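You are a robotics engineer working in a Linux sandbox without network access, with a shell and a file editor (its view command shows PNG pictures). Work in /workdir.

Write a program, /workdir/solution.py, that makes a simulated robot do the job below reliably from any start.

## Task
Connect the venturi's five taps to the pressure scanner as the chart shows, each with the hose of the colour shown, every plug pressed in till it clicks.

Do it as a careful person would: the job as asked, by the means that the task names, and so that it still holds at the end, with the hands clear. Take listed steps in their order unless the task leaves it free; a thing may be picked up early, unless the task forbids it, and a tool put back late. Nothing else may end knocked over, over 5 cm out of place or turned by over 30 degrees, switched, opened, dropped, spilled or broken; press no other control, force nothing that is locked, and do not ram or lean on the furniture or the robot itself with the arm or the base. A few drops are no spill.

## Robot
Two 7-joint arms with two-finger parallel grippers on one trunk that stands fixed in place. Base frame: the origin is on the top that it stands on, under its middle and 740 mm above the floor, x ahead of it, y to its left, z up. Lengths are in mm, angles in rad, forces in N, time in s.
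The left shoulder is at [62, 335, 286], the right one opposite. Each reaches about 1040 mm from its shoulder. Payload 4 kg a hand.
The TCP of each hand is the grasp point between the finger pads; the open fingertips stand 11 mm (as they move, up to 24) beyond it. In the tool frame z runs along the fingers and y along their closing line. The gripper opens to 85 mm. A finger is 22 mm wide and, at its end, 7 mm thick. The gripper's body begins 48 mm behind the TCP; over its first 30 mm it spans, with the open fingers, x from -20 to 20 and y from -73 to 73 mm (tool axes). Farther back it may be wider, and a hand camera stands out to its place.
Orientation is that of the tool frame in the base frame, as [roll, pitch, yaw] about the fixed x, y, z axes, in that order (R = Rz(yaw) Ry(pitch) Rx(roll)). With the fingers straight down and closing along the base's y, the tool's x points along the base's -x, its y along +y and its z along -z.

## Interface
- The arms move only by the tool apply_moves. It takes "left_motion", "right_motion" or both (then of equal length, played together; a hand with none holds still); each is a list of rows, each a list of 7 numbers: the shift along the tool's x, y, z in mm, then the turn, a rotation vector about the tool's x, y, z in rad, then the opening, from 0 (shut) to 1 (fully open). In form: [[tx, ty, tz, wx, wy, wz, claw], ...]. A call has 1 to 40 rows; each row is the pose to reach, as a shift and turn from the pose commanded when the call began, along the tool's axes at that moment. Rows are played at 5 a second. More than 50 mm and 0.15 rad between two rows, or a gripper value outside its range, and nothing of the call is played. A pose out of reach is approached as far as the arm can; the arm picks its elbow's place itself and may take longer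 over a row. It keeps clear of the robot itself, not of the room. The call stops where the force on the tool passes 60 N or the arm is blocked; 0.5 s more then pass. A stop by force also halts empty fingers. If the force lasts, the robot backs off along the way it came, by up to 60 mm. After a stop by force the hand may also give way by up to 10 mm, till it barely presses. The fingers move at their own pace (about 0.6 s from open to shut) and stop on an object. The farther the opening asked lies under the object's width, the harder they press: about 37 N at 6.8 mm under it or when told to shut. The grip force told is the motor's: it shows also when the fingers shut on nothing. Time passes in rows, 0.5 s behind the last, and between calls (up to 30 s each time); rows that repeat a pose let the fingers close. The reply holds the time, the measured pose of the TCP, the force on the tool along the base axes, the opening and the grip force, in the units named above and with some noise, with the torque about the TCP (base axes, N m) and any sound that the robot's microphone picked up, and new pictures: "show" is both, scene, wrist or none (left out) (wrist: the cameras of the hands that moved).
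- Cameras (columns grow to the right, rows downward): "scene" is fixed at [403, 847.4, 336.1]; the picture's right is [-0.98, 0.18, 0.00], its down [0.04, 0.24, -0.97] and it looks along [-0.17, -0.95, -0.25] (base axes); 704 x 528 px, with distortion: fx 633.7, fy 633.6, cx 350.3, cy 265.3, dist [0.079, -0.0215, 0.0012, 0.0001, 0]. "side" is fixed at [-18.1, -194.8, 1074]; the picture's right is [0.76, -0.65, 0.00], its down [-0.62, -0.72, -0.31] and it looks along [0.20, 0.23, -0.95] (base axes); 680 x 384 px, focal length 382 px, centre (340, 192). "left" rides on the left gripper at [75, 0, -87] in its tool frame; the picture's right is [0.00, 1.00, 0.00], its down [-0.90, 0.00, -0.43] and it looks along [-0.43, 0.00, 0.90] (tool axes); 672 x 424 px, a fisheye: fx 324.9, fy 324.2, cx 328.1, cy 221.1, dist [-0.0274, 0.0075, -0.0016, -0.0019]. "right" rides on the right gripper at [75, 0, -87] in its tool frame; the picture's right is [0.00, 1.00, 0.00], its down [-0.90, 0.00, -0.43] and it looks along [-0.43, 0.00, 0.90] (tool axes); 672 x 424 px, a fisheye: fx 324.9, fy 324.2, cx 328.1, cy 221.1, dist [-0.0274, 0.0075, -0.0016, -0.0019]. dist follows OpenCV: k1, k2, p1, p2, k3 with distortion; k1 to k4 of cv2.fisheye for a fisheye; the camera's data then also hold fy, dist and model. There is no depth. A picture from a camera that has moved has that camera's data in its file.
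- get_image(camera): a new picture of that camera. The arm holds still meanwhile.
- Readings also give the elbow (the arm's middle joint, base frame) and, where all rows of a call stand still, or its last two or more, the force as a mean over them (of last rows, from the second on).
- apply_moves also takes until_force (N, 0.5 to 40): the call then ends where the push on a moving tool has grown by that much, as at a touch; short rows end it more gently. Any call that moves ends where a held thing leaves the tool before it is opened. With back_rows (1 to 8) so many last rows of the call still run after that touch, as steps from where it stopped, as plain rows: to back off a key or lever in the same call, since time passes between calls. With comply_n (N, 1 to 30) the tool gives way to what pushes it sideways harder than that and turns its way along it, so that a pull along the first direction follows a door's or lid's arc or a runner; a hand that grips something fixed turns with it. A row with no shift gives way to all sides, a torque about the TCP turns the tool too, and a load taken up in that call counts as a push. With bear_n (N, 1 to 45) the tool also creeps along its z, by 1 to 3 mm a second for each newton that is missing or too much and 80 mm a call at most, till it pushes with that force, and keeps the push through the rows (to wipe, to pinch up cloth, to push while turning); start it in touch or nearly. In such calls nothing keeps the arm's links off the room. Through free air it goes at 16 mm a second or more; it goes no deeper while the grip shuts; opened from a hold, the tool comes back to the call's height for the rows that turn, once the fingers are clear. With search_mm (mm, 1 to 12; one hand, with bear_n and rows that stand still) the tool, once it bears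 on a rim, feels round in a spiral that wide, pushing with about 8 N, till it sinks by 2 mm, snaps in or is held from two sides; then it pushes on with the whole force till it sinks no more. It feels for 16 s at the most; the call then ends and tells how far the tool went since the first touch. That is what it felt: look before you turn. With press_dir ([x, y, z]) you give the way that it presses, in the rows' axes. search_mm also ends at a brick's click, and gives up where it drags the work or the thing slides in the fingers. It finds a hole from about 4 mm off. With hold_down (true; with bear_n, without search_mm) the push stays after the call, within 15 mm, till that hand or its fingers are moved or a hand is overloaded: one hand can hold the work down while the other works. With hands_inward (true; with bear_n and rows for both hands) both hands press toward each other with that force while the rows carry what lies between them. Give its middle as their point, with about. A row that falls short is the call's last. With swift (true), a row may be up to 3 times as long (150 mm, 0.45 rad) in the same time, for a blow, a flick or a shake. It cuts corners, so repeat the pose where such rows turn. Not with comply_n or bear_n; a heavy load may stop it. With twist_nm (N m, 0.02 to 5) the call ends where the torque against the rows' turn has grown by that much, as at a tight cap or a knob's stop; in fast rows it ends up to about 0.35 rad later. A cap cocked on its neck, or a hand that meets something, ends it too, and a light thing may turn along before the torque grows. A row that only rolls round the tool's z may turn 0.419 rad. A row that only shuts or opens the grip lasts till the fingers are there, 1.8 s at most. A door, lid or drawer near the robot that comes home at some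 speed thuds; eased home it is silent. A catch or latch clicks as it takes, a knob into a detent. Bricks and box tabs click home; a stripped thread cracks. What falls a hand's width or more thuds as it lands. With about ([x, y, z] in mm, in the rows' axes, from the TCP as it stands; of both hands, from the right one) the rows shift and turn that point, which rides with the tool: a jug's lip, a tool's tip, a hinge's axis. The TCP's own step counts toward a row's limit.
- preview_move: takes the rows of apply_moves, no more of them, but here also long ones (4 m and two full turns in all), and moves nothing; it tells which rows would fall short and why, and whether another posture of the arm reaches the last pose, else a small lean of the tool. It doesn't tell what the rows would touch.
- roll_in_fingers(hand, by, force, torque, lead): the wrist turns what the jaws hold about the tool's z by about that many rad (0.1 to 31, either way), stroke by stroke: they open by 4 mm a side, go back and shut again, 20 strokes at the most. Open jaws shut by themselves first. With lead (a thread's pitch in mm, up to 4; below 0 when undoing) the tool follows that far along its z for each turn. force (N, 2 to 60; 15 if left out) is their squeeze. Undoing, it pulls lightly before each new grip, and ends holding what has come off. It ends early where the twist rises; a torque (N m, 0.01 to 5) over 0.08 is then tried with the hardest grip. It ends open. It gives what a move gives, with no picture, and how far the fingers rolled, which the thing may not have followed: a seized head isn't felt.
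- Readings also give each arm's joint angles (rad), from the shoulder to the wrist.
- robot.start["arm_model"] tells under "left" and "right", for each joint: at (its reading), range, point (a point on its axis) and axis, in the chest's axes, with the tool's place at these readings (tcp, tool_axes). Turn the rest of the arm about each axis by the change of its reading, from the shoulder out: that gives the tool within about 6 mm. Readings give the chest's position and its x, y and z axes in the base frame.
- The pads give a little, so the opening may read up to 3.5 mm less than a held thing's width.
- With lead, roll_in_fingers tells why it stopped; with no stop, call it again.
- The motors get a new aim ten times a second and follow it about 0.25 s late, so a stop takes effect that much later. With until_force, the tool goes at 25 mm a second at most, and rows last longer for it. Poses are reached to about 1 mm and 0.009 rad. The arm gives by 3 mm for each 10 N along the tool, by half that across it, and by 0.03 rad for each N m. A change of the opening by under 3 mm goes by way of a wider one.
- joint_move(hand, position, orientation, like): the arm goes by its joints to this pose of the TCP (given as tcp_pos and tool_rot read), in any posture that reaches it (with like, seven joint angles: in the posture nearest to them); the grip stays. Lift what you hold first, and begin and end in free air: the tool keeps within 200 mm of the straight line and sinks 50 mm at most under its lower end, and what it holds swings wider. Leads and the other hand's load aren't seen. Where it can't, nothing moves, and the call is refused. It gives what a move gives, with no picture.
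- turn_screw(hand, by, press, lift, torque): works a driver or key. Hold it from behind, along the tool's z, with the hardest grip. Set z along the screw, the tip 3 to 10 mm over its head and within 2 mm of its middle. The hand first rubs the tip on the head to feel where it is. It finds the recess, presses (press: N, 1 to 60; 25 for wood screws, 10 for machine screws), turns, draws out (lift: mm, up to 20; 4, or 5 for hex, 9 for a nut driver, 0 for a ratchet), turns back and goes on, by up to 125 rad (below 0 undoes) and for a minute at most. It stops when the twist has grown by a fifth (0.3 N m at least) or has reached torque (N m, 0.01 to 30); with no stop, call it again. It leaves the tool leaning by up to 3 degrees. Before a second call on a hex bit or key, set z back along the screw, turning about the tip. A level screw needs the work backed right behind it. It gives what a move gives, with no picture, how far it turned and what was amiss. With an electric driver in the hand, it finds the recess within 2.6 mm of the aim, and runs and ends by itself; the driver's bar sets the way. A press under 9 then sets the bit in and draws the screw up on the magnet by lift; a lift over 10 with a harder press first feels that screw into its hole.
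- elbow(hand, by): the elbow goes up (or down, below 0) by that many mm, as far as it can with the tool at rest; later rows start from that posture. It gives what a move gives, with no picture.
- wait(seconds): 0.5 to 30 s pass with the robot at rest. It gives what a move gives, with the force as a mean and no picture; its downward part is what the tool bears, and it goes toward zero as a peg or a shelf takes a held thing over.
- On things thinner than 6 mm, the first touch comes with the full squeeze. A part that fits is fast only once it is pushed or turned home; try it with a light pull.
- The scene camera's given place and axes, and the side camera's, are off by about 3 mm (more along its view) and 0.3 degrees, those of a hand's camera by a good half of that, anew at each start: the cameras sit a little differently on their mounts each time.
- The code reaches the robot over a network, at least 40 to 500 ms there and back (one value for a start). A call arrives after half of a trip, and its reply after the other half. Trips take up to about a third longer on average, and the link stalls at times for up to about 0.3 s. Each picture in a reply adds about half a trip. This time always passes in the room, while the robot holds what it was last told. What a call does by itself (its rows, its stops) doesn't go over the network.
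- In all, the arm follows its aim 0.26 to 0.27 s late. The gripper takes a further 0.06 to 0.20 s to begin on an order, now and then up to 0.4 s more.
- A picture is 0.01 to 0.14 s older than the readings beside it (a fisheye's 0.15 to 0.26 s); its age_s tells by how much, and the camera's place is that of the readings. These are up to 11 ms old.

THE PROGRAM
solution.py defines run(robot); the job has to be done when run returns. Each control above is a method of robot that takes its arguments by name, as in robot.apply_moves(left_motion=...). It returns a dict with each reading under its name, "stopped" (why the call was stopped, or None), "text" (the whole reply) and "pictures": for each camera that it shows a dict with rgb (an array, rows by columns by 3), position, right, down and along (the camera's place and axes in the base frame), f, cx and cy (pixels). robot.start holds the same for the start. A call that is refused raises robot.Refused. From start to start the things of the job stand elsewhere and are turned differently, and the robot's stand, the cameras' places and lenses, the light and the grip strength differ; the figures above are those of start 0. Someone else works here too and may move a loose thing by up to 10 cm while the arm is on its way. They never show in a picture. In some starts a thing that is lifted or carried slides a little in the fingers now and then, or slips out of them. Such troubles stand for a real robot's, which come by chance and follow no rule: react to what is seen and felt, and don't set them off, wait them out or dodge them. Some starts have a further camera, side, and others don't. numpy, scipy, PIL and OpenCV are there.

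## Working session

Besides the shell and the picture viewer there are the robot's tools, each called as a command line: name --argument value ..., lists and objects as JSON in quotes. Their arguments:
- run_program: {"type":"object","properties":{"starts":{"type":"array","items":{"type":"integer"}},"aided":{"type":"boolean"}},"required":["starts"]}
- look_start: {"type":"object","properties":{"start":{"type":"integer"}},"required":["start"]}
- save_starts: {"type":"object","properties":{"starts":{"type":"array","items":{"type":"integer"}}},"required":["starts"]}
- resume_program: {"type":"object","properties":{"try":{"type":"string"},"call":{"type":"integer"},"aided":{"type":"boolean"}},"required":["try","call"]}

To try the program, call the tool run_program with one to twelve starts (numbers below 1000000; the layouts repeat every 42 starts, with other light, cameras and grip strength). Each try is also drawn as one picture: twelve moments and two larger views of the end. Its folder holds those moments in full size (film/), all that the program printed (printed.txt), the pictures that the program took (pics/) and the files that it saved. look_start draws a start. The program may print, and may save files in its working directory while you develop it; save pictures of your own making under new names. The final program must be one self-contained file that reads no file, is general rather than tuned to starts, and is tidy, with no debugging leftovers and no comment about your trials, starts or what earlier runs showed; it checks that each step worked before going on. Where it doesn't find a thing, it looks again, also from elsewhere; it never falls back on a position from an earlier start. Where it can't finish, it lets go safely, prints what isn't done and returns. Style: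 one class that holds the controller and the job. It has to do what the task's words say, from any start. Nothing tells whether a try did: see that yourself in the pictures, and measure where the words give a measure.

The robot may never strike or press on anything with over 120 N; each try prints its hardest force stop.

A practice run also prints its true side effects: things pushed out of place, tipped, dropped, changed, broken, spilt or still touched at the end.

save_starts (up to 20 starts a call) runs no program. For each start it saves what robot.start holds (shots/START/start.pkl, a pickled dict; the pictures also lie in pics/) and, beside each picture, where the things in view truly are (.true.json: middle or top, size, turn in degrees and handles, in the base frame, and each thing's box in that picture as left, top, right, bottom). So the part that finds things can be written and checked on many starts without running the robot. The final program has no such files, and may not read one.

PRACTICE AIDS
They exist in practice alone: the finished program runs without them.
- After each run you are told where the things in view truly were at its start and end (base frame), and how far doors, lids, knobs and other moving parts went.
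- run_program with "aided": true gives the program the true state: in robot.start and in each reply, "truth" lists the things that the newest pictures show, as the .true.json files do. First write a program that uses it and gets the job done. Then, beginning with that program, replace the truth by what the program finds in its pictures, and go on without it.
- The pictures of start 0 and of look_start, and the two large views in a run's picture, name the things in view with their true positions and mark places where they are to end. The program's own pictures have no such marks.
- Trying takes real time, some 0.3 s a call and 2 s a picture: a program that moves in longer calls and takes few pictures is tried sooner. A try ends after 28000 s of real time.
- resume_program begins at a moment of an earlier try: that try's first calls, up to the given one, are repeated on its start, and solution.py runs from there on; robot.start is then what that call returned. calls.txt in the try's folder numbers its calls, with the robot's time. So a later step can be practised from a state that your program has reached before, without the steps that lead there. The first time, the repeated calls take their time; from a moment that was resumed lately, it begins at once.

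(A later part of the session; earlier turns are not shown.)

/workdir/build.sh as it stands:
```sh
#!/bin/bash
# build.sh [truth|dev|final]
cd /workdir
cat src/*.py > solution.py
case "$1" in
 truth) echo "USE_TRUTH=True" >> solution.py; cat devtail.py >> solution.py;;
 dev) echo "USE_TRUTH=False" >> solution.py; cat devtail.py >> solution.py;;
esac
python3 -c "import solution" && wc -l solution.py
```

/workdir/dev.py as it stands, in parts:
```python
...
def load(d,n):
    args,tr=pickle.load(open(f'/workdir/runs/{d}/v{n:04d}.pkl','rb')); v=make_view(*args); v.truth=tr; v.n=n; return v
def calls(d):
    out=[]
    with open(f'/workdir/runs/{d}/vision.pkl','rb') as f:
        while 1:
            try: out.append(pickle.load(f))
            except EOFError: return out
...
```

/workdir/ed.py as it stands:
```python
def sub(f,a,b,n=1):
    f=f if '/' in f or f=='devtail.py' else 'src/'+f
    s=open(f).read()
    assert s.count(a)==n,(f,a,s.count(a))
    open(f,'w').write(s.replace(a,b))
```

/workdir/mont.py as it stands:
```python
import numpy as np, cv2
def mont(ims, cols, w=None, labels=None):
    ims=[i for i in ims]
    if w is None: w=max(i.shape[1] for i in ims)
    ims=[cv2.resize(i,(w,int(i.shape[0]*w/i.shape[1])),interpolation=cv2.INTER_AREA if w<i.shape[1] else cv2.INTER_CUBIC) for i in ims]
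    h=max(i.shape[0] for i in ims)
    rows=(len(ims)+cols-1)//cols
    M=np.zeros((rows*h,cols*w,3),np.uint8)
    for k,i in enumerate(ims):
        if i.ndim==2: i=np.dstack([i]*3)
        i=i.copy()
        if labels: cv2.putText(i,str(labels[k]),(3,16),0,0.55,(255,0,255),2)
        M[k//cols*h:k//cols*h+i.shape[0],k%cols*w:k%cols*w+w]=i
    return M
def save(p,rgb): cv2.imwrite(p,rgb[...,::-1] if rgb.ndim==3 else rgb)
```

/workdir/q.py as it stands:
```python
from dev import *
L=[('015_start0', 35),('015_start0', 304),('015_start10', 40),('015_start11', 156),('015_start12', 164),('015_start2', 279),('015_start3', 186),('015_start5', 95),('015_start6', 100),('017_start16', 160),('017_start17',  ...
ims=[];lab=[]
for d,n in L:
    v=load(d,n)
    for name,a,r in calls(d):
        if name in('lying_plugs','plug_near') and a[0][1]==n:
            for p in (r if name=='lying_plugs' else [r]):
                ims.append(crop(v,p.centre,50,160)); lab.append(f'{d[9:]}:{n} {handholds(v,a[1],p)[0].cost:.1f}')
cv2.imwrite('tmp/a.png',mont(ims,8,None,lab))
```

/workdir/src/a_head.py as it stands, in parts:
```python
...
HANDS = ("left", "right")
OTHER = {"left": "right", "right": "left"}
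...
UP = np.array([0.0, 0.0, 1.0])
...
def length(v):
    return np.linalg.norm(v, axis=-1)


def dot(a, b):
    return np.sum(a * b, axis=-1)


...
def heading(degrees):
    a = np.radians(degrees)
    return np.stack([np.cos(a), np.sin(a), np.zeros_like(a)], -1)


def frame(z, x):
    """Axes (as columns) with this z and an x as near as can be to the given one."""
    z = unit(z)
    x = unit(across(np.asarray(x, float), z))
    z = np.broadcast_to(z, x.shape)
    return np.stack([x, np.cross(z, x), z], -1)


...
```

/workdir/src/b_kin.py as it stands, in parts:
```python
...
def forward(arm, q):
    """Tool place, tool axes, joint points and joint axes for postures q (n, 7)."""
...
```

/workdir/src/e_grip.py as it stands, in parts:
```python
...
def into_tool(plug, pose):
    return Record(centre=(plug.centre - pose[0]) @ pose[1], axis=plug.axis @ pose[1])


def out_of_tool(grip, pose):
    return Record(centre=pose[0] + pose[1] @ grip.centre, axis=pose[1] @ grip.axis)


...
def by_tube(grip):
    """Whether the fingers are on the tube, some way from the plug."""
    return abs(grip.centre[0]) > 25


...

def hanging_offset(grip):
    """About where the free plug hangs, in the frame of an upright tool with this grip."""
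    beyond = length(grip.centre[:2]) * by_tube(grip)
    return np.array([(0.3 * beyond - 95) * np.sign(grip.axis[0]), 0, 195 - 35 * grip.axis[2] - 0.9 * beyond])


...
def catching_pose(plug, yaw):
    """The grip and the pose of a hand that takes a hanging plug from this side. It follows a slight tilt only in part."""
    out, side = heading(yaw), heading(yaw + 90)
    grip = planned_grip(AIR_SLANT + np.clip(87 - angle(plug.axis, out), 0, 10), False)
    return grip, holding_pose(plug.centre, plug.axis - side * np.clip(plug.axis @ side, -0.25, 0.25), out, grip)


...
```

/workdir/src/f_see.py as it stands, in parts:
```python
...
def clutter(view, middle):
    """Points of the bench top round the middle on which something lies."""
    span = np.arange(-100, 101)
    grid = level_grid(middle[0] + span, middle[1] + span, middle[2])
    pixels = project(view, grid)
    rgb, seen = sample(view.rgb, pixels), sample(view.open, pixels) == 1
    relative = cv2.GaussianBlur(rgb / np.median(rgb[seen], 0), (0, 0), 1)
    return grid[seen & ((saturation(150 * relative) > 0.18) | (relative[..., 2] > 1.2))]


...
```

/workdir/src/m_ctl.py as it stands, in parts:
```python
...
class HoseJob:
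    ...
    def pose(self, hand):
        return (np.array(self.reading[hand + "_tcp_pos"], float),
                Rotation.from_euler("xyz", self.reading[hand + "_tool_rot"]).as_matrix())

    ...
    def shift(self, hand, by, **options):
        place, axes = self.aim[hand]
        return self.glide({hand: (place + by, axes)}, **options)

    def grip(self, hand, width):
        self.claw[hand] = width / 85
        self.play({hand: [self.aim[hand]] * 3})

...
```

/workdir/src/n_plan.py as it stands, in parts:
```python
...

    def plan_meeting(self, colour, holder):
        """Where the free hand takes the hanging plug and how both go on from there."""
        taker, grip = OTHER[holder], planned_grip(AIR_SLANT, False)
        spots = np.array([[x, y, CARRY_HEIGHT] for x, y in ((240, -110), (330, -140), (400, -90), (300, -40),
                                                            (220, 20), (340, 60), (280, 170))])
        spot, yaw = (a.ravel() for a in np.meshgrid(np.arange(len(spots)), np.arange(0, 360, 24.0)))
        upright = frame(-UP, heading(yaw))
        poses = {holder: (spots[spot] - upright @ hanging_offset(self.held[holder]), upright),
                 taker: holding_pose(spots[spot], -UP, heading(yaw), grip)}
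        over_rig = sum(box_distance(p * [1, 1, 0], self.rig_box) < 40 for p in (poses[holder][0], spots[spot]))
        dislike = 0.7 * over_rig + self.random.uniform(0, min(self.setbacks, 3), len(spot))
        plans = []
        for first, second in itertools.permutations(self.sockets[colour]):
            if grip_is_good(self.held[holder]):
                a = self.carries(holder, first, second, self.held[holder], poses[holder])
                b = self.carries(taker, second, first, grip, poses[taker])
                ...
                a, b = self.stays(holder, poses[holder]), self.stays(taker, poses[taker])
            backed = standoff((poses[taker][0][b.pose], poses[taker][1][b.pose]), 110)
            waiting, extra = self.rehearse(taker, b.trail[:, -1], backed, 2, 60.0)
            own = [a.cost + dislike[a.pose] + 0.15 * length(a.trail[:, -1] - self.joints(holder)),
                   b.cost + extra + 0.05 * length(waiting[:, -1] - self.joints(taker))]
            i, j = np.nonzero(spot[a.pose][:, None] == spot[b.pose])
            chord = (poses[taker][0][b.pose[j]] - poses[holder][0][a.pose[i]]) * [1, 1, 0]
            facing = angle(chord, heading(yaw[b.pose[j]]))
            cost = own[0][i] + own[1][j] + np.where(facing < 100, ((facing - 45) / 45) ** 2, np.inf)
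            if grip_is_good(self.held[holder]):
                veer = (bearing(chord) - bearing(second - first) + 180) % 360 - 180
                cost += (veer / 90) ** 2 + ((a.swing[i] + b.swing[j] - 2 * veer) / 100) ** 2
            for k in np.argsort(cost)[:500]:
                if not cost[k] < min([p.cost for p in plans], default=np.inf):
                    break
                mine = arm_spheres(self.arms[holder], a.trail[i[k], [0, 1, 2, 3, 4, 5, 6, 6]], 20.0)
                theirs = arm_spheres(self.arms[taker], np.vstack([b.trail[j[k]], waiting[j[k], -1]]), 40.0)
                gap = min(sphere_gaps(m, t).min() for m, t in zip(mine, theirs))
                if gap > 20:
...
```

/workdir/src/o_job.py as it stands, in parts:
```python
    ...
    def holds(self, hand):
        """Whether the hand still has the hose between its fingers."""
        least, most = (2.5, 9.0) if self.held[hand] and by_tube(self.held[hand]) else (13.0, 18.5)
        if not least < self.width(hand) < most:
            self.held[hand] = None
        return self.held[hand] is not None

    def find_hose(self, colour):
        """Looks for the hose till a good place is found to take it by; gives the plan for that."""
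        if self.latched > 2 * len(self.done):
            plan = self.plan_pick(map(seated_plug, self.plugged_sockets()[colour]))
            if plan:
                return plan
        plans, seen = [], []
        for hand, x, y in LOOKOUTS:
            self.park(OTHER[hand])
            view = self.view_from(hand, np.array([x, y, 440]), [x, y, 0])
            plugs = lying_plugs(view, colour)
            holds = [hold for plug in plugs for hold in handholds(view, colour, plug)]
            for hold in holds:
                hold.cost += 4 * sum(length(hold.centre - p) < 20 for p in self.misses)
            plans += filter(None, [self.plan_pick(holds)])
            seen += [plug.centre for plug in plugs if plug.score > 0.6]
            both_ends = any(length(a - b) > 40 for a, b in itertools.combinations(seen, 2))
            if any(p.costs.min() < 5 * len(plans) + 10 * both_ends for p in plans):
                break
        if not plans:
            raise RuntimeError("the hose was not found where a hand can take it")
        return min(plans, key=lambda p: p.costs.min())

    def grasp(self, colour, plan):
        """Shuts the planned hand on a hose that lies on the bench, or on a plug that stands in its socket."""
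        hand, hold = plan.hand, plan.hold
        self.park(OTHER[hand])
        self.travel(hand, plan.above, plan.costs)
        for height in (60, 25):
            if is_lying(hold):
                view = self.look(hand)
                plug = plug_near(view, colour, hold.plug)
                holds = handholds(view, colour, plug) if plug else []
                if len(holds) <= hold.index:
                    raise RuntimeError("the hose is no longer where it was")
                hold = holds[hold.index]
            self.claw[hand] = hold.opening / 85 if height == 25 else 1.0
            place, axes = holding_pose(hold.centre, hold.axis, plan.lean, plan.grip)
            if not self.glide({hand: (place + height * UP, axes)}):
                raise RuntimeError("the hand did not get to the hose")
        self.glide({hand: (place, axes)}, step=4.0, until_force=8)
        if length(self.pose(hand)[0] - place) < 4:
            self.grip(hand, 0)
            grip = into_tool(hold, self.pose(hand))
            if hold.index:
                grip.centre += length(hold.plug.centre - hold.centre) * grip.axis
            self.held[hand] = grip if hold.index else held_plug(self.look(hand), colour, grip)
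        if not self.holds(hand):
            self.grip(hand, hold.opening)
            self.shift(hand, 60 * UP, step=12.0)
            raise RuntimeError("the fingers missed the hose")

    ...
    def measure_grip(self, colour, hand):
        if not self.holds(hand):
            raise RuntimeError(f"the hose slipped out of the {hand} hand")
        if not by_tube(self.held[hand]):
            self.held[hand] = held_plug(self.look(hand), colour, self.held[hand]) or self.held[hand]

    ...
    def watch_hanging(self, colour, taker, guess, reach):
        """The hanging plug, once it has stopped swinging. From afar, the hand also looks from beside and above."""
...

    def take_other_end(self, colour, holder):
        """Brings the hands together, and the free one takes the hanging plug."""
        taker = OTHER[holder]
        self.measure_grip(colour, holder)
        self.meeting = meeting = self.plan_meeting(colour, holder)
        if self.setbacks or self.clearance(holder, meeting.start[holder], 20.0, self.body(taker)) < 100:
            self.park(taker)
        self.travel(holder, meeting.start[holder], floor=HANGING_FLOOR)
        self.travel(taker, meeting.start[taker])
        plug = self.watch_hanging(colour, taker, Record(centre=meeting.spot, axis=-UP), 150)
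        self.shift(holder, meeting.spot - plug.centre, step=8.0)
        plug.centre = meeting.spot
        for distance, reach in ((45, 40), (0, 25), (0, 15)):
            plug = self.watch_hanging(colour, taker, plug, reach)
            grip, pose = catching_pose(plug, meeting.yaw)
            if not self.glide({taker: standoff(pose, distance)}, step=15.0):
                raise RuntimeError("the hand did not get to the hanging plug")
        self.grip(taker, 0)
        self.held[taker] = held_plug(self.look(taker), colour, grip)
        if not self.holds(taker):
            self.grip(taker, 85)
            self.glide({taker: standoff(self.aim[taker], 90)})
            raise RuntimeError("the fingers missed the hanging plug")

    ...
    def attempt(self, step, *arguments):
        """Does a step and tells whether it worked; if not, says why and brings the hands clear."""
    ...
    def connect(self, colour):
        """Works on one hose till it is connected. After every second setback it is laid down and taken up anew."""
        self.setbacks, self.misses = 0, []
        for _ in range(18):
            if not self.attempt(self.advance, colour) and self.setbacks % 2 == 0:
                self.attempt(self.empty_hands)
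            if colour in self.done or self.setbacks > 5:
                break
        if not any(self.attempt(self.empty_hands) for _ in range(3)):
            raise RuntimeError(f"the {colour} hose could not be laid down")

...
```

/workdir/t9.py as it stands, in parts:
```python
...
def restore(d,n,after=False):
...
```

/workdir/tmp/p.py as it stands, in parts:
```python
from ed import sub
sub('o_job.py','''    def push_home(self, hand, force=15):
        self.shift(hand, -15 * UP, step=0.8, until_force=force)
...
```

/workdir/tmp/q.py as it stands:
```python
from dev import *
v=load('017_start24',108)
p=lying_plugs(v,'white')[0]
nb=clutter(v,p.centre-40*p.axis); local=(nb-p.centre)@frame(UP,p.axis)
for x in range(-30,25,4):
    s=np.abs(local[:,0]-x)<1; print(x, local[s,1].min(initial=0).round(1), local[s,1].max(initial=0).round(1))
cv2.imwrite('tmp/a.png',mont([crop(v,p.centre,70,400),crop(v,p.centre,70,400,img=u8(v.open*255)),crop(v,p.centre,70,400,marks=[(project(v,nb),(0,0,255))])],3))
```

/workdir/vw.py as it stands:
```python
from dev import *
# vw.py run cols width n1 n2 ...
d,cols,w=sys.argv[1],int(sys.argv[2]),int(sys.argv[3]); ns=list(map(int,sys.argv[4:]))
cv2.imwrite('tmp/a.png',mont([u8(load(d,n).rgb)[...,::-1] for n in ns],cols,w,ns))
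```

View /workdir/tmp/a.png

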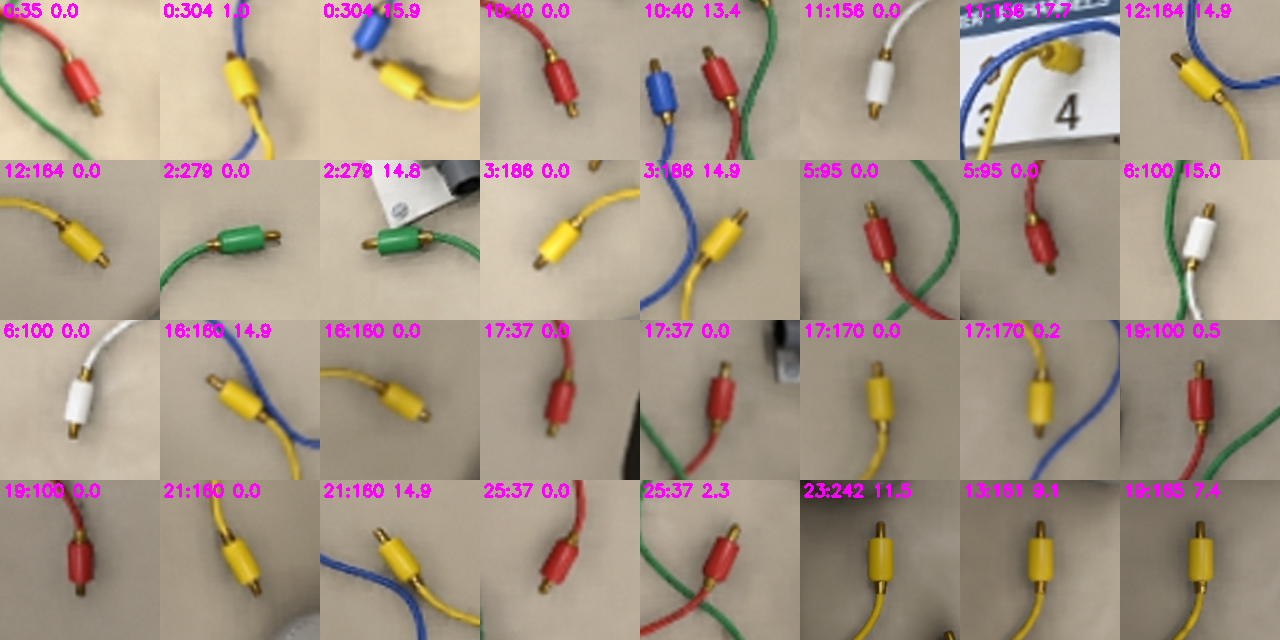

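```bash
cd /workdir && python3 - <<'EOF'
from ed import sub
sub('f_see.py','''    relative = cv2.GaussianBlur(rgb / np.median(rgb[seen], 0), (0, 0), 1)
''','''    bench = cv2.medianBlur(np.where(seen[..., None], rgb, np.median(rgb[seen], 0)).clip(1, 255).astype(np.uint8), 61)
    relative = cv2.GaussianBlur(rgb / bench, (0, 0), 1)
''')
sub('o_job.py','''                if len(holds) <= hold.index:
                    raise RuntimeError("the hose is no longer where it was")
''','''                if len(holds) <= hold.index or holds[hold.index].cost > plan.hold.cost + 11:
                    raise RuntimeError("the hose no longer lies free where it was seen")
''')
sub('e_grip.py','''def hanging_offset(grip):
    """About where the free plug hangs, in the frame of an upright tool with this grip."""
    beyond = length(grip.centre[:2]) * by_tube(grip)
    return np.array([(0.3 * beyond - 95) * np.sign(grip.axis[0]), 0, 195 - 35 * grip.axis[2] - 0.9 * beyond])
''','''def likely_hanging(grip):
    """About how the free plug hangs, in the frame of an upright tool with this grip."""
    beyond = length(grip.centre[:2]) * by_tube(grip)
    centre = np.array([(0.3 * beyond - 95) * np.sign(grip.axis[0]), 0, 195 - 35 * grip.axis[2] - 0.9 * beyond])
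    return Record(centre=centre, axis=UP)


def tilt_cost(axis, yaw):
    """The cost of coming from this side for a hanging plug whose tip points toward the hand or across the fingers."""
    return (np.maximum(dot(axis, heading(yaw)) - 0.05, 0) / 0.1) ** 2 + (dot(axis, heading(yaw + 90)) / 0.35) ** 2
''')
sub('n_plan.py','''    def plan_meeting(self, colour, holder):
        """Where the free hand takes the hanging plug and how both go on from there."""
''','''    def plan_meeting(self, colour, holder, hanging):
        """Where the free hand takes the plug that hangs like this from the other, and how both go on from there."""
''')
sub('n_plan.py','''upright @ hanging_offset(self.held[holder])''','''upright @ hanging.centre''')
sub('n_plan.py','''((facing - 45) / 45) ** 2, np.inf)
''','''((facing - 45) / 45) ** 2, np.inf)
            cost += tilt_cost((upright @ hanging.axis)[a.pose[i]], yaw[b.pose[j]])
''')
sub('o_job.py','''    def take_other_end(self, colour, holder):
        """Brings the hands together, and the free one takes the hanging plug."""
        taker = OTHER[holder]
        self.measure_grip(colour, holder)
        self.meeting = meeting = self.plan_meeting(colour, holder)
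''','''    def meet(self, colour, holder, hanging):
        """Brings the free hand in front of the plug that hangs about like this from the other; gives that plug."""
        taker = OTHER[holder]
        self.meeting = meeting = self.plan_meeting(colour, holder, hanging)
''')
sub('o_job.py','''        plug = self.watch_hanging(colour, taker, Record(centre=meeting.spot, axis=-UP), 150)
        self.shift(holder, meeting.spot - plug.centre, step=8.0)
        plug.centre = meeting.spot
''','''        return self.watch_hanging(colour, taker, Record(centre=meeting.spot, axis=-UP), 150)

    def take_other_end(self, colour, holder):
        """The free hand takes the plug that hangs from the other."""
        taker = OTHER[holder]
        self.measure_grip(colour, holder)
        plug = self.meet(colour, holder, likely_hanging(self.held[holder]))
        if tilt_cost(plug.axis, self.meeting.yaw) > 4 or length(plug.centre - self.meeting.spot) > 110:
            plug = self.meet(colour, holder, into_tool(plug, self.pose(holder)))
        self.shift(holder, self.meeting.spot - plug.centre, step=8.0)
        plug.centre = self.meeting.spot
''')
sub('o_job.py','''catching_pose(plug, meeting.yaw)''','''catching_pose(plug, self.meeting.yaw)''')
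EOF
python3 q.py; ./build.sh dev; grep -n "self.setbacks or self.clearance" -A3 src/o_job.py
```

```text
1633 solution.py
185:        if self.setbacks or self.clearance(holder, meeting.start[holder], 20.0, self.body(taker)) < 100:
186-            self.park(taker)
187-        self.travel(holder, meeting.start[holder], floor=HANGING_FLOOR)
188-        self.travel(taker, meeting.start[taker])
```

View /workdir/tmp/a.png

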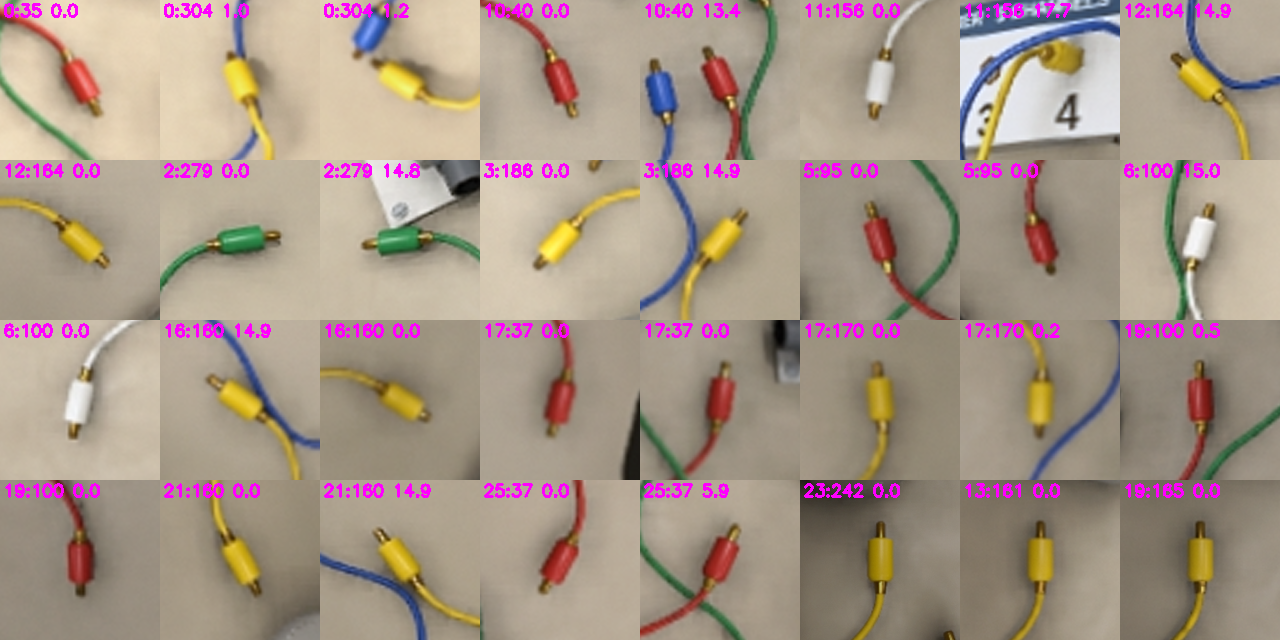

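```bash
cd /workdir && cat > t11.py <<'EOF'
from t9 import *
from dev import calls,glob
out=sys.stdout; N=0
for d in sorted(glob.glob('runs/01[57]_start*')):
    d=d[5:]; C=calls(d); S={}
    with open(f'runs/{d}/state.pkl','rb') as f:
        while 1:
            try: k,s,r=pickle.load(f); S[k]=s['meeting']
            except EOFError: break
    for k,(name,a,r) in enumerate(C[:-1]):
        if name=='hanging_plug' and a[3]==150 and r and not (C[k+1][0]=='hanging_plug' and C[k+1][1][3]==150):
            n=a[0][1]; M=S[max(x for x in S if x<n)]; N+=1
            c=tilt_cost(r.axis,M.yaw); off=length(r.centre-M.spot)
            if c>2 or off>100:
                print(d,n,a[1],'cost %.1f off %.0f'%(c,off),'tilt',(r.axis@heading(M.yaw)).round(2),(r.axis@heading(M.yaw+90)).round(2),end=' ')
                if c>4 or off>110:
                    j,m=restore(d,n); holder=[h for h in HANDS if j.held[h]][0]; hang=into_tool(r,j.pose(holder))
                    sys.stdout=open('/dev/null','w'); c0=j.count
                    try:
                        M2=j.plan_meeting(a[1],holder,hang); ax=forward(j.arms[holder],M2.start[holder])[1][0]@hang.axis; sys.stdout=out
                        print('->',hang.centre.round(),'plan %.1f->%.1f'%(M.cost,M2.cost),(ax@heading(M2.yaw)).round(2),(ax@heading(M2.yaw+90)).round(2),end='')
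                    except RuntimeError as e: sys.stdout=out; print(e)
                print()
print(N)
EOF
python3 t11.py
```

```text
015_start0 58 red cost 5.7 off 26 tilt 0.28 0.16 -> [102. -25. 201.] plan 0.3->0.9 -0.19 0.27
015_start0 276 yellow cost 2.8 off 63 tilt -0.09 0.59 
015_start0 329 yellow cost 2.7 off 56 tilt -0.19 0.58 
015_start0 353 yellow cost 2.5 off 84 tilt -0.23 0.56 
015_start0 374 yellow cost 2.5 off 83 tilt -0.23 0.56 
015_start0 393 yellow cost 2.6 off 76 tilt -0.24 0.56 
015_start0 435 yellow cost 7.2 off 47 tilt 0.29 -0.45 -> [-46.  31. 148.] plan 0.8->3.7 -0.53 -0.03
015_start0 658 yellow cost 0.8 off 199 tilt -0.34 0.3 -> [ 89. -66. 167.] plan 0.3->2.4 0.09 -0.44
015_start11 235 red cost 2.1 off 43 tilt 0.18 0.17 
015_start11 290 green cost 6.6 off 27 tilt 0.3 -0.09 -> [104.  25. 202.] plan 0.7->1.5 -0.23 -0.22
015_start12 242 green cost 8.0 off 32 tilt 0.32 0.24 -> [-58.  -2. 176.] plan 0.3->4.4 0.04 0.4
015_start12 269 green cost 8.4 off 67 tilt 0.34 -0.07 -> [-28.  -8. 193.] plan 0.4->3.9 0.03 0.34
015_start13 267 green cost 6.7 off 37 tilt 0.31 0.14 -> [-92.  38. 195.] plan 1.4->2.1 -0.27 0.2
015_start15 60 red cost 5.2 off 31 tilt 0.28 -0.07 -> [-106.  -17.  146.] plan 6.1->8.3 0.05 0.28
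015_start15 88 red cost 9.1 off 22 tilt 0.35 -0.02 -> [-94. -16. 156.] plan 6.0->7.7 -0.01 0.35
015_start2 110 white cost 11.3 off 43 tilt 0.38 0.28 -> [-46.  14. 165.] plan 0.8->5.8 0.05 -0.46
015_start2 129 white cost 8.6 off 88 tilt 0.34 -0.06 no way to bring both hands to the sockets

015_start2 178 white cost 2.2 off 69 tilt 0.16 0.36 
015_start6 58 red cost 4.2 off 27 tilt 0.25 -0.15 -> [-110.  -24.  171.] plan 6.0->7.5 -0.26 -0.14
015_start6 121 white cost 2.2 off 48 tilt 0.19 -0.19 
017_start0 56 red cost 5.4 off 29 tilt 0.28 0.12 -> [105. -27. 193.] plan 0.3->0.9 -0.15 0.26
017_start0 79 red cost 2.1 off 73 tilt 0.18 -0.25 
017_start15 62 red cost 7.7 off 36 tilt 0.33 -0.11 -> [-106.  -20.  140.] plan 6.4->8.9 0.08 0.34
017_start16 123 red cost 2.1 off 46 tilt 0.18 0.19 
017_start17 64 red cost 4.4 off 19 tilt 0.26 0.08 -> [-111.  -10.  168.] plan 6.4->7.6 0.0 0.27
017_start17 191 yellow cost 2.2 off 48 tilt 0.19 0.15 
017_start18 234 green cost 4.6 off 28 tilt 0.26 -0.19 -> [101.  25. 203.] plan 0.4->1.1 -0.1 -0.3
017_start19 123 red cost 5.1 off 33 tilt 0.27 0.13 -> [-108.   30.  164.] plan 4.1->6.7 -0.16 0.26
017_start23 56 white cost 3.1 off 56 tilt 0.22 -0.21 
017_start23 125 red cost 10.6 off 41 tilt 0.37 0.22 -> [-49.  -5. 161.] plan 1.1->6.4 0.08 0.42
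017_start23 153 red cost 7.1 off 57 tilt 0.31 0.27 -> [-32.  -9. 168.] plan 1.1->7.1 0.17 0.37
017_start24 245 green cost 3.7 off 43 tilt 0.24 -0.1 
017_start25 58 red cost 4.4 off 35 tilt 0.26 -0.13 -> [-108.  -33.  169.] plan 5.6->7.8 -0.24 -0.16
152
```

```bash
cd /workdir && python3 - <<'EOF'
from ed import sub
sub('n_plan.py','''        if not plans:
            raise RuntimeError("no way to bring both hands to the sockets")
        return min(plans, key=lambda p: p.cost)
''','''        return min(plans, key=lambda p: p.cost, default=None)
''')
sub('o_job.py','''    def meet(self, colour, holder, hanging):
        """Brings the free hand in front of the plug that hangs about like this from the other; gives that plug."""
        taker = OTHER[holder]
        self.meeting = meeting = self.plan_meeting(colour, holder, hanging)
''','''    def meet(self, colour, holder, meeting):
        """Brings the free hand in front of the plug that hangs from the other; gives that plug."""
        taker, self.meeting = OTHER[holder], meeting
''')
sub('o_job.py','''        plug = self.meet(colour, holder, likely_hanging(self.held[holder]))
        if tilt_cost(plug.axis, self.meeting.yaw) > 4 or length(plug.centre - self.meeting.spot) > 110:
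            plug = self.meet(colour, holder, into_tool(plug, self.pose(holder)))
''','''        meeting = self.plan_meeting(colour, holder, likely_hanging(self.held[holder]))
        if not meeting:
            raise RuntimeError("no way to bring both hands to the sockets")
        plug = self.meet(colour, holder, meeting)
        if tilt_cost(plug.axis, meeting.yaw) > 5 or length(plug.centre - meeting.spot) > 110:
            better = self.plan_meeting(colour, holder, into_tool(plug, self.pose(holder)))
            plug = self.meet(colour, holder, better) if better else plug
''')
EOF
cat st6.py; python3 st6.py 017 | tail -30; python3 vw.py 017_start17 2 640 143 149
```

```text
# grip error at press vs truth
from dev import *
import re
E=[];ims=[];labs=[]
for d in sorted(glob.glob(f'runs/{sys.argv[1]}_start*')):
    log=open(d+'/log.txt').read(); d=d[5:]
    firsts={int(n)-2:float(h) if h else 0 for n,h in re.findall(r"#(\d+) [^\n]*until_force': 6[^\n]*\n(?:  = height_of \S+ -> (\S+))?",log)}
    for name,a,r in calls(d):
        if name=='held_plug' and a[0][1] in firsts and r:
            v=load(d,a[0][1]); t=true_grip([v],a[1],v.hand)
            if not t: continue
            e=r.centre+25*r.axis-(t.centre+25*t.axis); n=np.cross([0,1,0],t.axis)
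            g=a[2]; e0=g.centre+25*g.axis-(t.centre+25*t.axis)
            E.append((e@n,e[1],e@t.axis,np.degrees(np.arctan2(r.axis[0],r.axis[2]))-t.slant,r.score,firsts[v.n],e0@n,COLOURS.index(a[1])))
            if abs(e@n)>2.2 or firsts[v.n]>8.5:
                print(d,v.n,a[1],np.array(E[-1][:7]).round(1))
                if abs(e@n)>2.2:
                    p=out_of_tool(r,v.tools[v.hand]); ims.append(crop(v,p.centre,30,280,marks=[(outline(v,p.centre[None],p.axis[None])[0],(255,0,255))])); labs.append(f'{d[4:]} {v.n}')
E=np.array(E)
for i,c in enumerate(COLOURS): print(c,E[E[:,-1]==i,:7].mean(0),E[E[:,-1]==i,:7].std(0))
if ims: cv2.imwrite('tmp/a.png',mont(ims[:15],5,280,labs))
017_start16 203 yellow [ 2.9  0.6 -0.8  6.   0.8  5.8  0.8]
017_start17 143 white [ 1.7  0.2 -1.1 -2.   0.5 11.8 -0.3]
017_start17 149 white [ 0.2  0.4 -0.5 -1.9  0.6 11.8  1.3]
017_start18 195 yellow [ 2.5 -0.4 -1.   5.7  0.8  6.4  0.7]
017_start19 205 yellow [ 2.1 -0.2 -0.9  1.5  0.8 11.1  0.9]
017_start20 347 blue [ 0.6 -0.1 -0.5  1.4  0.8 10.2  0.7]
017_start21 323 blue [ 2.3  0.4 -1.   5.1  0.9  5.9  0.5]
017_start24 199 yellow [-2.4  0.5  0.6 -2.4  0.8  4.2 -1.8]
017_start25 74 red [ 1.4  0.1 -0.3 -0.4  0.9 10.5  1.4]
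017_start25 144 white [ 0.6 -0.6 -1.8 -3.7  0.6  9.6  0.6]
017_start25 274 green [ 2.4  0.  -0.   5.1  0.8  4.7 -0. ]
017_start25 334 blue [ 1.4 -0.2 -0.6  1.5  0.9 10.4  0.7]
red [ 0.48  0.09 -0.25  0.98  0.86  5.72 -0.34] [0.72 0.45 0.52 1.22 0.03 1.11 1.23]
yellow [ 0.48  0.08 -0.1   1.65  0.8   5.69  0.09] [1.21 0.53 0.58 1.9  0.02 1.28 1.43]
green [ 0.04 -0.13  0.01  1.89  0.73  5.27 -0.72] [1.02 0.62 0.51 1.37 0.06 0.52 1.05]
blue [ 0.22 -0.11 -0.26  1.23  0.79  5.79 -0.15] [0.88 0.54 0.47 1.15 0.05 1.45 1.14]
white [ 0.82  0.02 -0.61  0.11  0.62  6.29 -0.09] [0.64 0.47 0.56 1.32 0.06 1.85 1.09]
```

View /workdir/tmp/a.png

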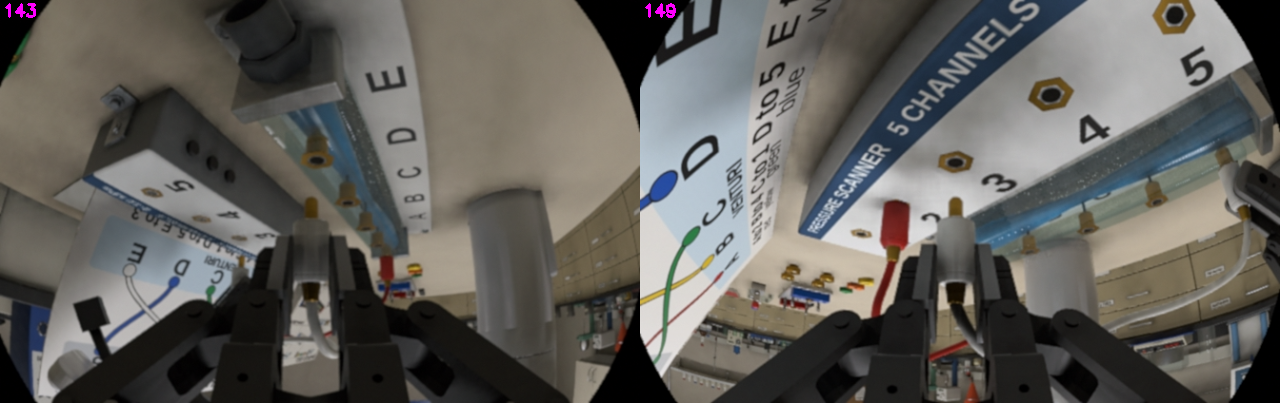

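```bash
cd /workdir && cat > st7.py <<'EOF'
from dev import *
import re
E=[]
for d in sorted(glob.glob(f'runs/{sys.argv[1]}_start*')):
    log=open(d+'/log.txt').read(); S={}
    with open(f'{d}/state.pkl','rb') as f:
        while 1:
            try: k,s,r=pickle.load(f); S[k]=s,r
            except EOFError: break
    for n,h,ht in re.findall(r"#(\d+) \S+ apply (.) [^\n]*until_force': 6[^\n]*\n  = height_of \S+ -> (\S+)",log):
        n=int(n); h={'l':'left','r':'right'}[h]; row=[]
        for k in (n-1,n,n+1):
            s,r=S[k]; pose=(np.array(r[h+'_tcp_pos']),Rotation.from_euler('xyz',r[h+'_tool_rot']).as_matrix())
            p=out_of_tool(s['held'][h],pose); e=(p.centre+25*p.axis-s['meeting'].socket[h])@frame(UP,heading(s['meeting'].lean[h])); row+=list(e[:2])
        E.append(row+[float(ht)])
        if float(ht)>8.5 or np.hypot(*row[:2])>2: print(d[5:],n,h,np.round(row,1),ht)
E=np.array(E); print(len(E),E.mean(0),E.std(0)); print(np.corrcoef(E.T).round(2))
EOF
python3 st7.py '01[57]'
```

```text
015_start0 98 left [-0.8 -0.2  0.4  0.1  0.2  0.2] 10.78
015_start0 253 left [ 2.6 -0.6  2.3 -0.6 -0.4  0.5] 10.72
015_start11 134 right [2.6 1.9 1.6 0.6 1.2 0.6] 5.53
015_start11 139 right [-0.8  0.2 -0.8 -0.3  2.2 -0.6] 10.42
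015_start11 253 right [-1.  -0.3 -0.   0.  -0.3  0.1] 9.70
015_start12 80 left [-1.4  0.3 -0.4  0.3 -0.2 -0.6] 10.75
015_start12 207 left [ 1.4 -1.7  1.3 -0.6  0.5 -0.6] 5.19
015_start2 71 right [ 0.3 -0.6 -0.4  0.1 -1.6 -0.3] 10.44
015_start2 319 left [-2.1 -0.8 -0.7  0.  -2.3  0.9] 5.02
015_start3 101 right [-0.8 -1.3 -0.3 -0.  -0.6  0. ] 10.67
015_start3 229 right [ 2.8  0.6  1.8 -0.1 -0.4  0. ] 6.90
015_start4 322 left [0.9 1.5 1.  1.4 1.7 0.8] 11.04
015_start5 139 left [ 0.5  1.5  0.8 -0.   0.8 -0.2] 10.09
017_start17 145 left [-0.6  0.6 -0.4  0.8 -0.1  0.2] 11.76
017_start17 151 right [-3.   0.5 -3.3 -0.3  1.4  0.2] 11.77
017_start19 207 right [-0.3 -0.6 -0.6 -0.8 -1.5 -0.1] 11.11
017_start20 199 right [ 1.2  2.   0.9  0.5  0.2 -0. ] 5.97
017_start20 349 right [-2.  -1.1 -0.7  0.2 -0.8  0.3] 10.15
017_start25 76 left [-0.9 -0.2 -0.3  0.1 -0.7 -0.4] 10.51
017_start25 146 right [-1.7  0.4 -0.3  0.5 -2.1  0.6] 9.63
017_start25 336 right [-0.4 -0.2 -0.5 -0.4 -0.7 -0.1] 10.45
249 [-0.01  0.01  0.08  0.06 -0.18  0.03  5.85] [0.76 0.65 0.61 0.33 0.66 0.34 1.37]
[[ 1.    0.04  0.64  0.07  0.24  0.02 -0.14]
 [ 0.04  1.   -0.03  0.27  0.07  0.13  0.02]
 [ 0.64 -0.03  1.    0.07  0.49  0.08 -0.04]
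 [ 0.07  0.27  0.07  1.    0.05  0.75  0.01]
 [ 0.24  0.07  0.49  0.05  1.    0.05  0.  ]
 [ 0.02  0.13  0.08  0.75  0.05  1.   -0.03]
 [-0.14  0.02 -0.04  0.01  0.   -0.03  1.  ]]
```

```bash
cd /workdir && python3 - <<'EOF'
from ed import sub
sub('o_job.py','''        self.attempt(self.empty_hands)
        undone =''','''        if self.attempt(self.empty_hands):
            for hand in HANDS:
                self.attempt(self.park, hand)
        undone =''')
EOF
grep -H "Setback" runs/*/log.txt | sed -E 's/runs\///; s/\/log.txt:Setback:/ /' | sort | uniq -c | cut -c1-140; echo; grep -H -o -E "heard: [a-z, ]+" runs/*/log.txt | grep -v "heard: snap$" | sort | uniq -c; grep -H -o -E "STOP [^\[]*" runs/01[0-9]*/log.txt | grep -v -e "force on the tool changed" -e "it sank" | cut -c1-190 | head -30
```

```text
      3 015_start0  the fingers missed the hanging plug
      1 015_start0  the hand did not get to the hanging plug
      1 015_start0  the hanging plug was not found
      1 015_start0  the plug in the left hand did not click
      1 015_start12  the fingers missed the hanging plug
      1 015_start12  the hanging plug was not found
      2 015_start13  no clear way for the right arm
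      1 015_start15  no clear way for the right arm
      2 015_start15  the fingers missed the hanging plug
      1 015_start2  the hand did not get to the hanging plug
      1 015_start2  the hanging plug was not found
      1 015_start5  no clear way for the right arm
      1 015_start6  no clear way for the right arm
      1 017_start23  the fingers missed the hanging plug

      6 runs/006_start0/log.txt:heard: pop
      3 runs/009_start1/log.txt:heard: pop
      1 runs/011_start11/log.txt:heard: pop, pop, pop, pop
      1 runs/011_start11/log.txt:heard: thud
      2 runs/011_start3/log.txt:heard: pop
      1 runs/011_start4/log.txt:heard: pop, pop
      2 runs/011_start5/log.txt:heard: pop
      1 runs/011_start6/log.txt:heard: pop
      1 runs/011_start6/log.txt:heard: thud
      2 runs/013_start6/log.txt:heard: pop
      1 runs/017_start24/log.txt:heard: thud, thud
runs/011_start10/log.txt:STOP stopped (left hand): the force on the tool passed its limit at 85 N (the readings are from after the stop); the commanded pose is now the measured one 
runs/011_start10/log.txt:STOP stopped (left hand): the force on the tool passed its limit at 67 N (the readings are from after the stop); the commanded pose is now the measured one 
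runs/011_start5/log.txt:STOP stopped in row 17 (left hand): the held thing left the tool; the commanded pose is now the measured one 
```

```bash
cd /workdir && ./build.sh final && awk 'length>120{print FILENAME":"FNR": "length": "$0}' src/*.py; python3 -m pyflakes solution.py 2>&1 | head; python3 - <<'EOF'
import ast,re
s=open('solution.py').read(); t=ast.parse(s)
names=[n.name for n in ast.walk(t) if isinstance(n,ast.FunctionDef)]+re.findall(r'\b[A-Z_]{3,}\b',s)
print([n for n in set(names) if len(re.findall(r'\b'+n+r'\b',s))<2])
for f in ast.walk(t):
    if isinstance(f,ast.FunctionDef):
        st={n.id for n in ast.walk(f) if isinstance(n,ast.Name) and isinstance(n.ctx,ast.Store)}|{a.arg for a in f.args.args}
        ld={n.id for n in ast.walk(f) if isinstance(n,ast.Name) and isinstance(n.ctx,ast.Load)}
        if st-ld-{'_','self'}: print(f.name,st-ld-{'_'})
EOF
cat src/d_rig.py
```

```text
1562 solution.py
src/e_grip.py:94: 122:     """The grip and the pose of a hand that takes a hanging plug from this side. It follows a slight tilt only in part."""
src/m_ctl.py:131: 121:                 terms += [sphere_gaps(hose, np.vstack([other, arm.column, *arches])).min(1), self.room_gaps(hose).min(1)]
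python3.13: No module named pyflakes
['INTER_LINEAR', 'rays', 'TCP', '__init__']

# ---------------------------------------------------------------- the sockets and the chart

SOCKET_PITCH, SOCKET_ROWS, SOCKET_HEIGHT = 55.0, 120.0, 50.0
CHART_SLOPE, CHART_PITCH, CHART_ROWS = np.radians(62), 67.2, (101.0, 215.0)
HUES = {"red": (0.80, 0.17, 0.16), "yellow": (0.93, 0.76, 0.14), "green": (0.17, 0.56, 0.27),
        "blue": (0.16, 0.32, 0.72), "white": (1.0, 1.0, 1.0)}


def saturation(rgb):
    return (rgb.max(-1) - rgb.min(-1)) / (rgb.max(-1) + 15)


def ring_mean(image, inner, outer, step):
    r = np.hypot(*np.mgrid[-26:27, -26:27]) * step
    kernel = np.clip((outer - r) / step + 0.5, 0, 1) - np.clip((inner - r) / step + 0.5, 0, 1)
    return cv2.filter2D(image, -1, (kernel / kernel.sum()).astype(np.float32))


def socket_likeness(view, grid, step):
    """How much each point of a level grid looks like a brass ring round a dark bore."""
    pixels = project(view, grid)
    rgb = sample(view.rgb, pixels)
    brass = (rgb[..., :2].min(-1) - rgb[..., 2]).clip(0) / (rgb.max(-1) + 30)
    light = np.log(rgb[..., 0] + 30)
    ring = ring_mean(brass, 4.5, 7, step) - ring_mean(brass, 9, 12, step)
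    bore = ring_mean(light, 3.8, 6, step) - ring_mean(light, -1, 3, step)
    seen = ring_mean(sample(view.open, pixels), -1, 11, step) > 0.99
    return np.sqrt(ring.clip(0) * bore.clip(0)) * seen


def row_points(x, y, z, yaw):
    """Five sockets, first to last, in a row that faces away from the heading yaw."""
    return np.array([x, y, z]) + np.outer(np.arange(-2, 3) * SOCKET_PITCH, heading(yaw - 90))


def find_rows(views):
    """The row of taps and the row of ports, each as x, y, z, yaw; None if they are not in view."""
    grid = level_grid(np.arange(40, 560), np.arange(-200, 560), SOCKET_HEIGHT)
    likeness = cv2.dilate(np.max([socket_likeness(v, grid, 1.0) for v in views], 0).clip(0, 0.2), np.ones((3, 3)))
    best = 0, None, None
    for yaw in np.arange(-45, 45.1, 0.75):
        offsets = np.vstack([row_points(*heading(yaw) * s * SOCKET_ROWS / 2, yaw) for s in (-1, 1)])
        total = sum(np.roll(likeness, -np.round(o[:2]).astype(int), (0, 1)) for o in offsets)
        _, score, _, (column, row) = cv2.minMaxLoc(cv2.GaussianBlur(total, (0, 0), 1.5))
        if score > best[0]:
            best = score, grid[row, column], yaw
    score, middle, yaw = best
    if score < 1.5:
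        return None
    view = views[-1]
    beside = [row_points(*middle + heading(yaw) * s * SOCKET_ROWS / 2 + heading(yaw + 90) * 20, yaw) for s in (-1, 1)]
    near, far = (np.median(sample(view.rgb, project(view, p))[:, 0]) for p in beside)
    yaw += 0 if far > near else 180
    return np.array([[*middle + heading(yaw) * s * SOCKET_ROWS / 2, yaw] for s in (-1, 1)])


def socket_pixel(view, socket):
    """Where a socket that is expected at a point shows in the picture; None if it is hidden or in glare."""
    span = np.arange(-40, 41) * 0.5
    likeness = socket_likeness(view, level_grid(socket[0] + span, socket[1] + span, socket[2]), 0.5)[26:55, 26:55]
    if likeness.max() < 0.12:
        return None
    offset = (np.array(ndimage.center_of_mass((likeness - 0.7 * likeness.max()).clip(0))) - 14) * 0.5
    return project(view, socket + [*offset, 0])


def adjust_rows(views, rows):
    """Fits both rows and the cameras' mounts to the pictures: rows, mount errors, and how often each socket agreed."""
    def sockets(x):
        return np.vstack([row_points(*x[:4]), row_points(*x[4:8])])

    def misses(x):
        moved = [remount(v, x[8:].reshape(2, 6)[HANDS.index(v.hand)]) for v in views]
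        return np.array([project(moved[i], sockets(x)[k]) - pixel for i, k, pixel in sightings])

    first = np.r_[rows.ravel(), np.zeros(12)]
    spread = np.r_[[50, 50, 0.6, 10] * 2, [1.5, 1.5, 2.5, 0.003, 0.003, 0.003] * 2]
    sightings = [(i, k, socket_pixel(v, s)) for i, v in enumerate(views) for k, s in enumerate(sockets(first))]
    sightings = [s for s in sightings if s[2] is not None]
    x = least_squares(lambda x: np.r_[misses(x).ravel() / 0.4, (x - first) / spread], first,
                      loss="soft_l1", x_scale=spread).x
    agreed = np.bincount([k for (_, k, _), m in zip(sightings, misses(x)) if length(m) < 1.2], minlength=10)
    return x[:8].reshape(2, 4), dict(zip(HANDS, x[8:].reshape(2, 6))), agreed


def chart_axes(yaw):
    """The chart's axes as columns: into the board, to its left, up along it."""
    return frame(heading(yaw) * np.cos(CHART_SLOPE) + UP * np.sin(CHART_SLOPE), heading(yaw))


def chart_box(foot, yaw, half_width=212.0):
    axes = chart_axes(yaw)
    return foot + axes @ [50, 0, 150], axes, np.array([51.0, half_width, 153.0])


def chart_dots(yaw, outward=0.0, sideways=0.0):
    """The dots of the taps, then of the ports, from the middle of the chart's lower edge."""
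    return np.array([(0, (2 - i) * CHART_PITCH + sideways, row + side * outward)
                     for row, side in zip(CHART_ROWS, (-1, 1)) for i in range(5)]) @ chart_axes(yaw).T


def name_colours(samples):
    """Shares the five colours out among five samples; None unless each is clearly its own."""
    apart = angle(samples[:, None], np.array([HUES[c] for c in COLOURS]))
    names = linear_sum_assignment(apart)[1]
    if (names != apart.argmin(1)).any() or apart.min(1).max() > 16 or samples.max(1).min() < 0.3 * samples.max():
        return None
    return [COLOURS[i] for i in names]


def read_chart(view):
    """The chart's foot, its heading and {colour: (tap, port)}; None if it can't be read in this picture."""
    ink = cv2.GaussianBlur(saturation(view.rgb).clip(0, 0.6) * view.open, (0, 0), 2)

    def best_of(xs, ys, yaws):
        feet = level_grid(xs, ys, 0).reshape(-1, 1, 3)
        found = []
        for yaw in yaws:
            on, *off = (sample(ink, project(view, feet + chart_dots(yaw, *o))) for o in ((0, 0), (9, 12), (9, -12)))
            score = (on - np.maximum(*off)).sum(1)
            found.append((score.max(), *feet[score.argmax(), 0, :2], yaw))
        return max(found)[1:]

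    x, y, yaw = best_of(np.arange(300, 620, 4), np.arange(-60, 460, 5), np.arange(-30, 31, 3.0))
    x, y, yaw = best_of(x + np.arange(-6, 7), y + np.arange(-6, 7), yaw + np.arange(-3, 3.1, 0.5))
    foot = np.array([x, y, 0])
    pixels = project(view, foot + chart_dots(yaw))
    taps, ports = map(name_colours, sample(cv2.GaussianBlur(view.rgb, (0, 0), 1.2), pixels).reshape(2, 5, 3))
    if taps is None or ports is None or sample(view.open, pixels).min() < 1:
        return None
    return foot, yaw, {c: (taps.index(c), ports.index(c)) for c in COLOURS}


def scanner_white(views, ports):
    """A camera's colour cast, from the scanner's white top between the ports."""
    pixels = [project(v, (ports[1:] + ports[:-1]) / 2) for v in views]
    seen = np.vstack([sample(v.rgb, p)[sample(v.open, p) == 1] for v, p in zip(views, pixels)])
    return np.median(seen / seen.mean(1, keepdims=True), 0)
```

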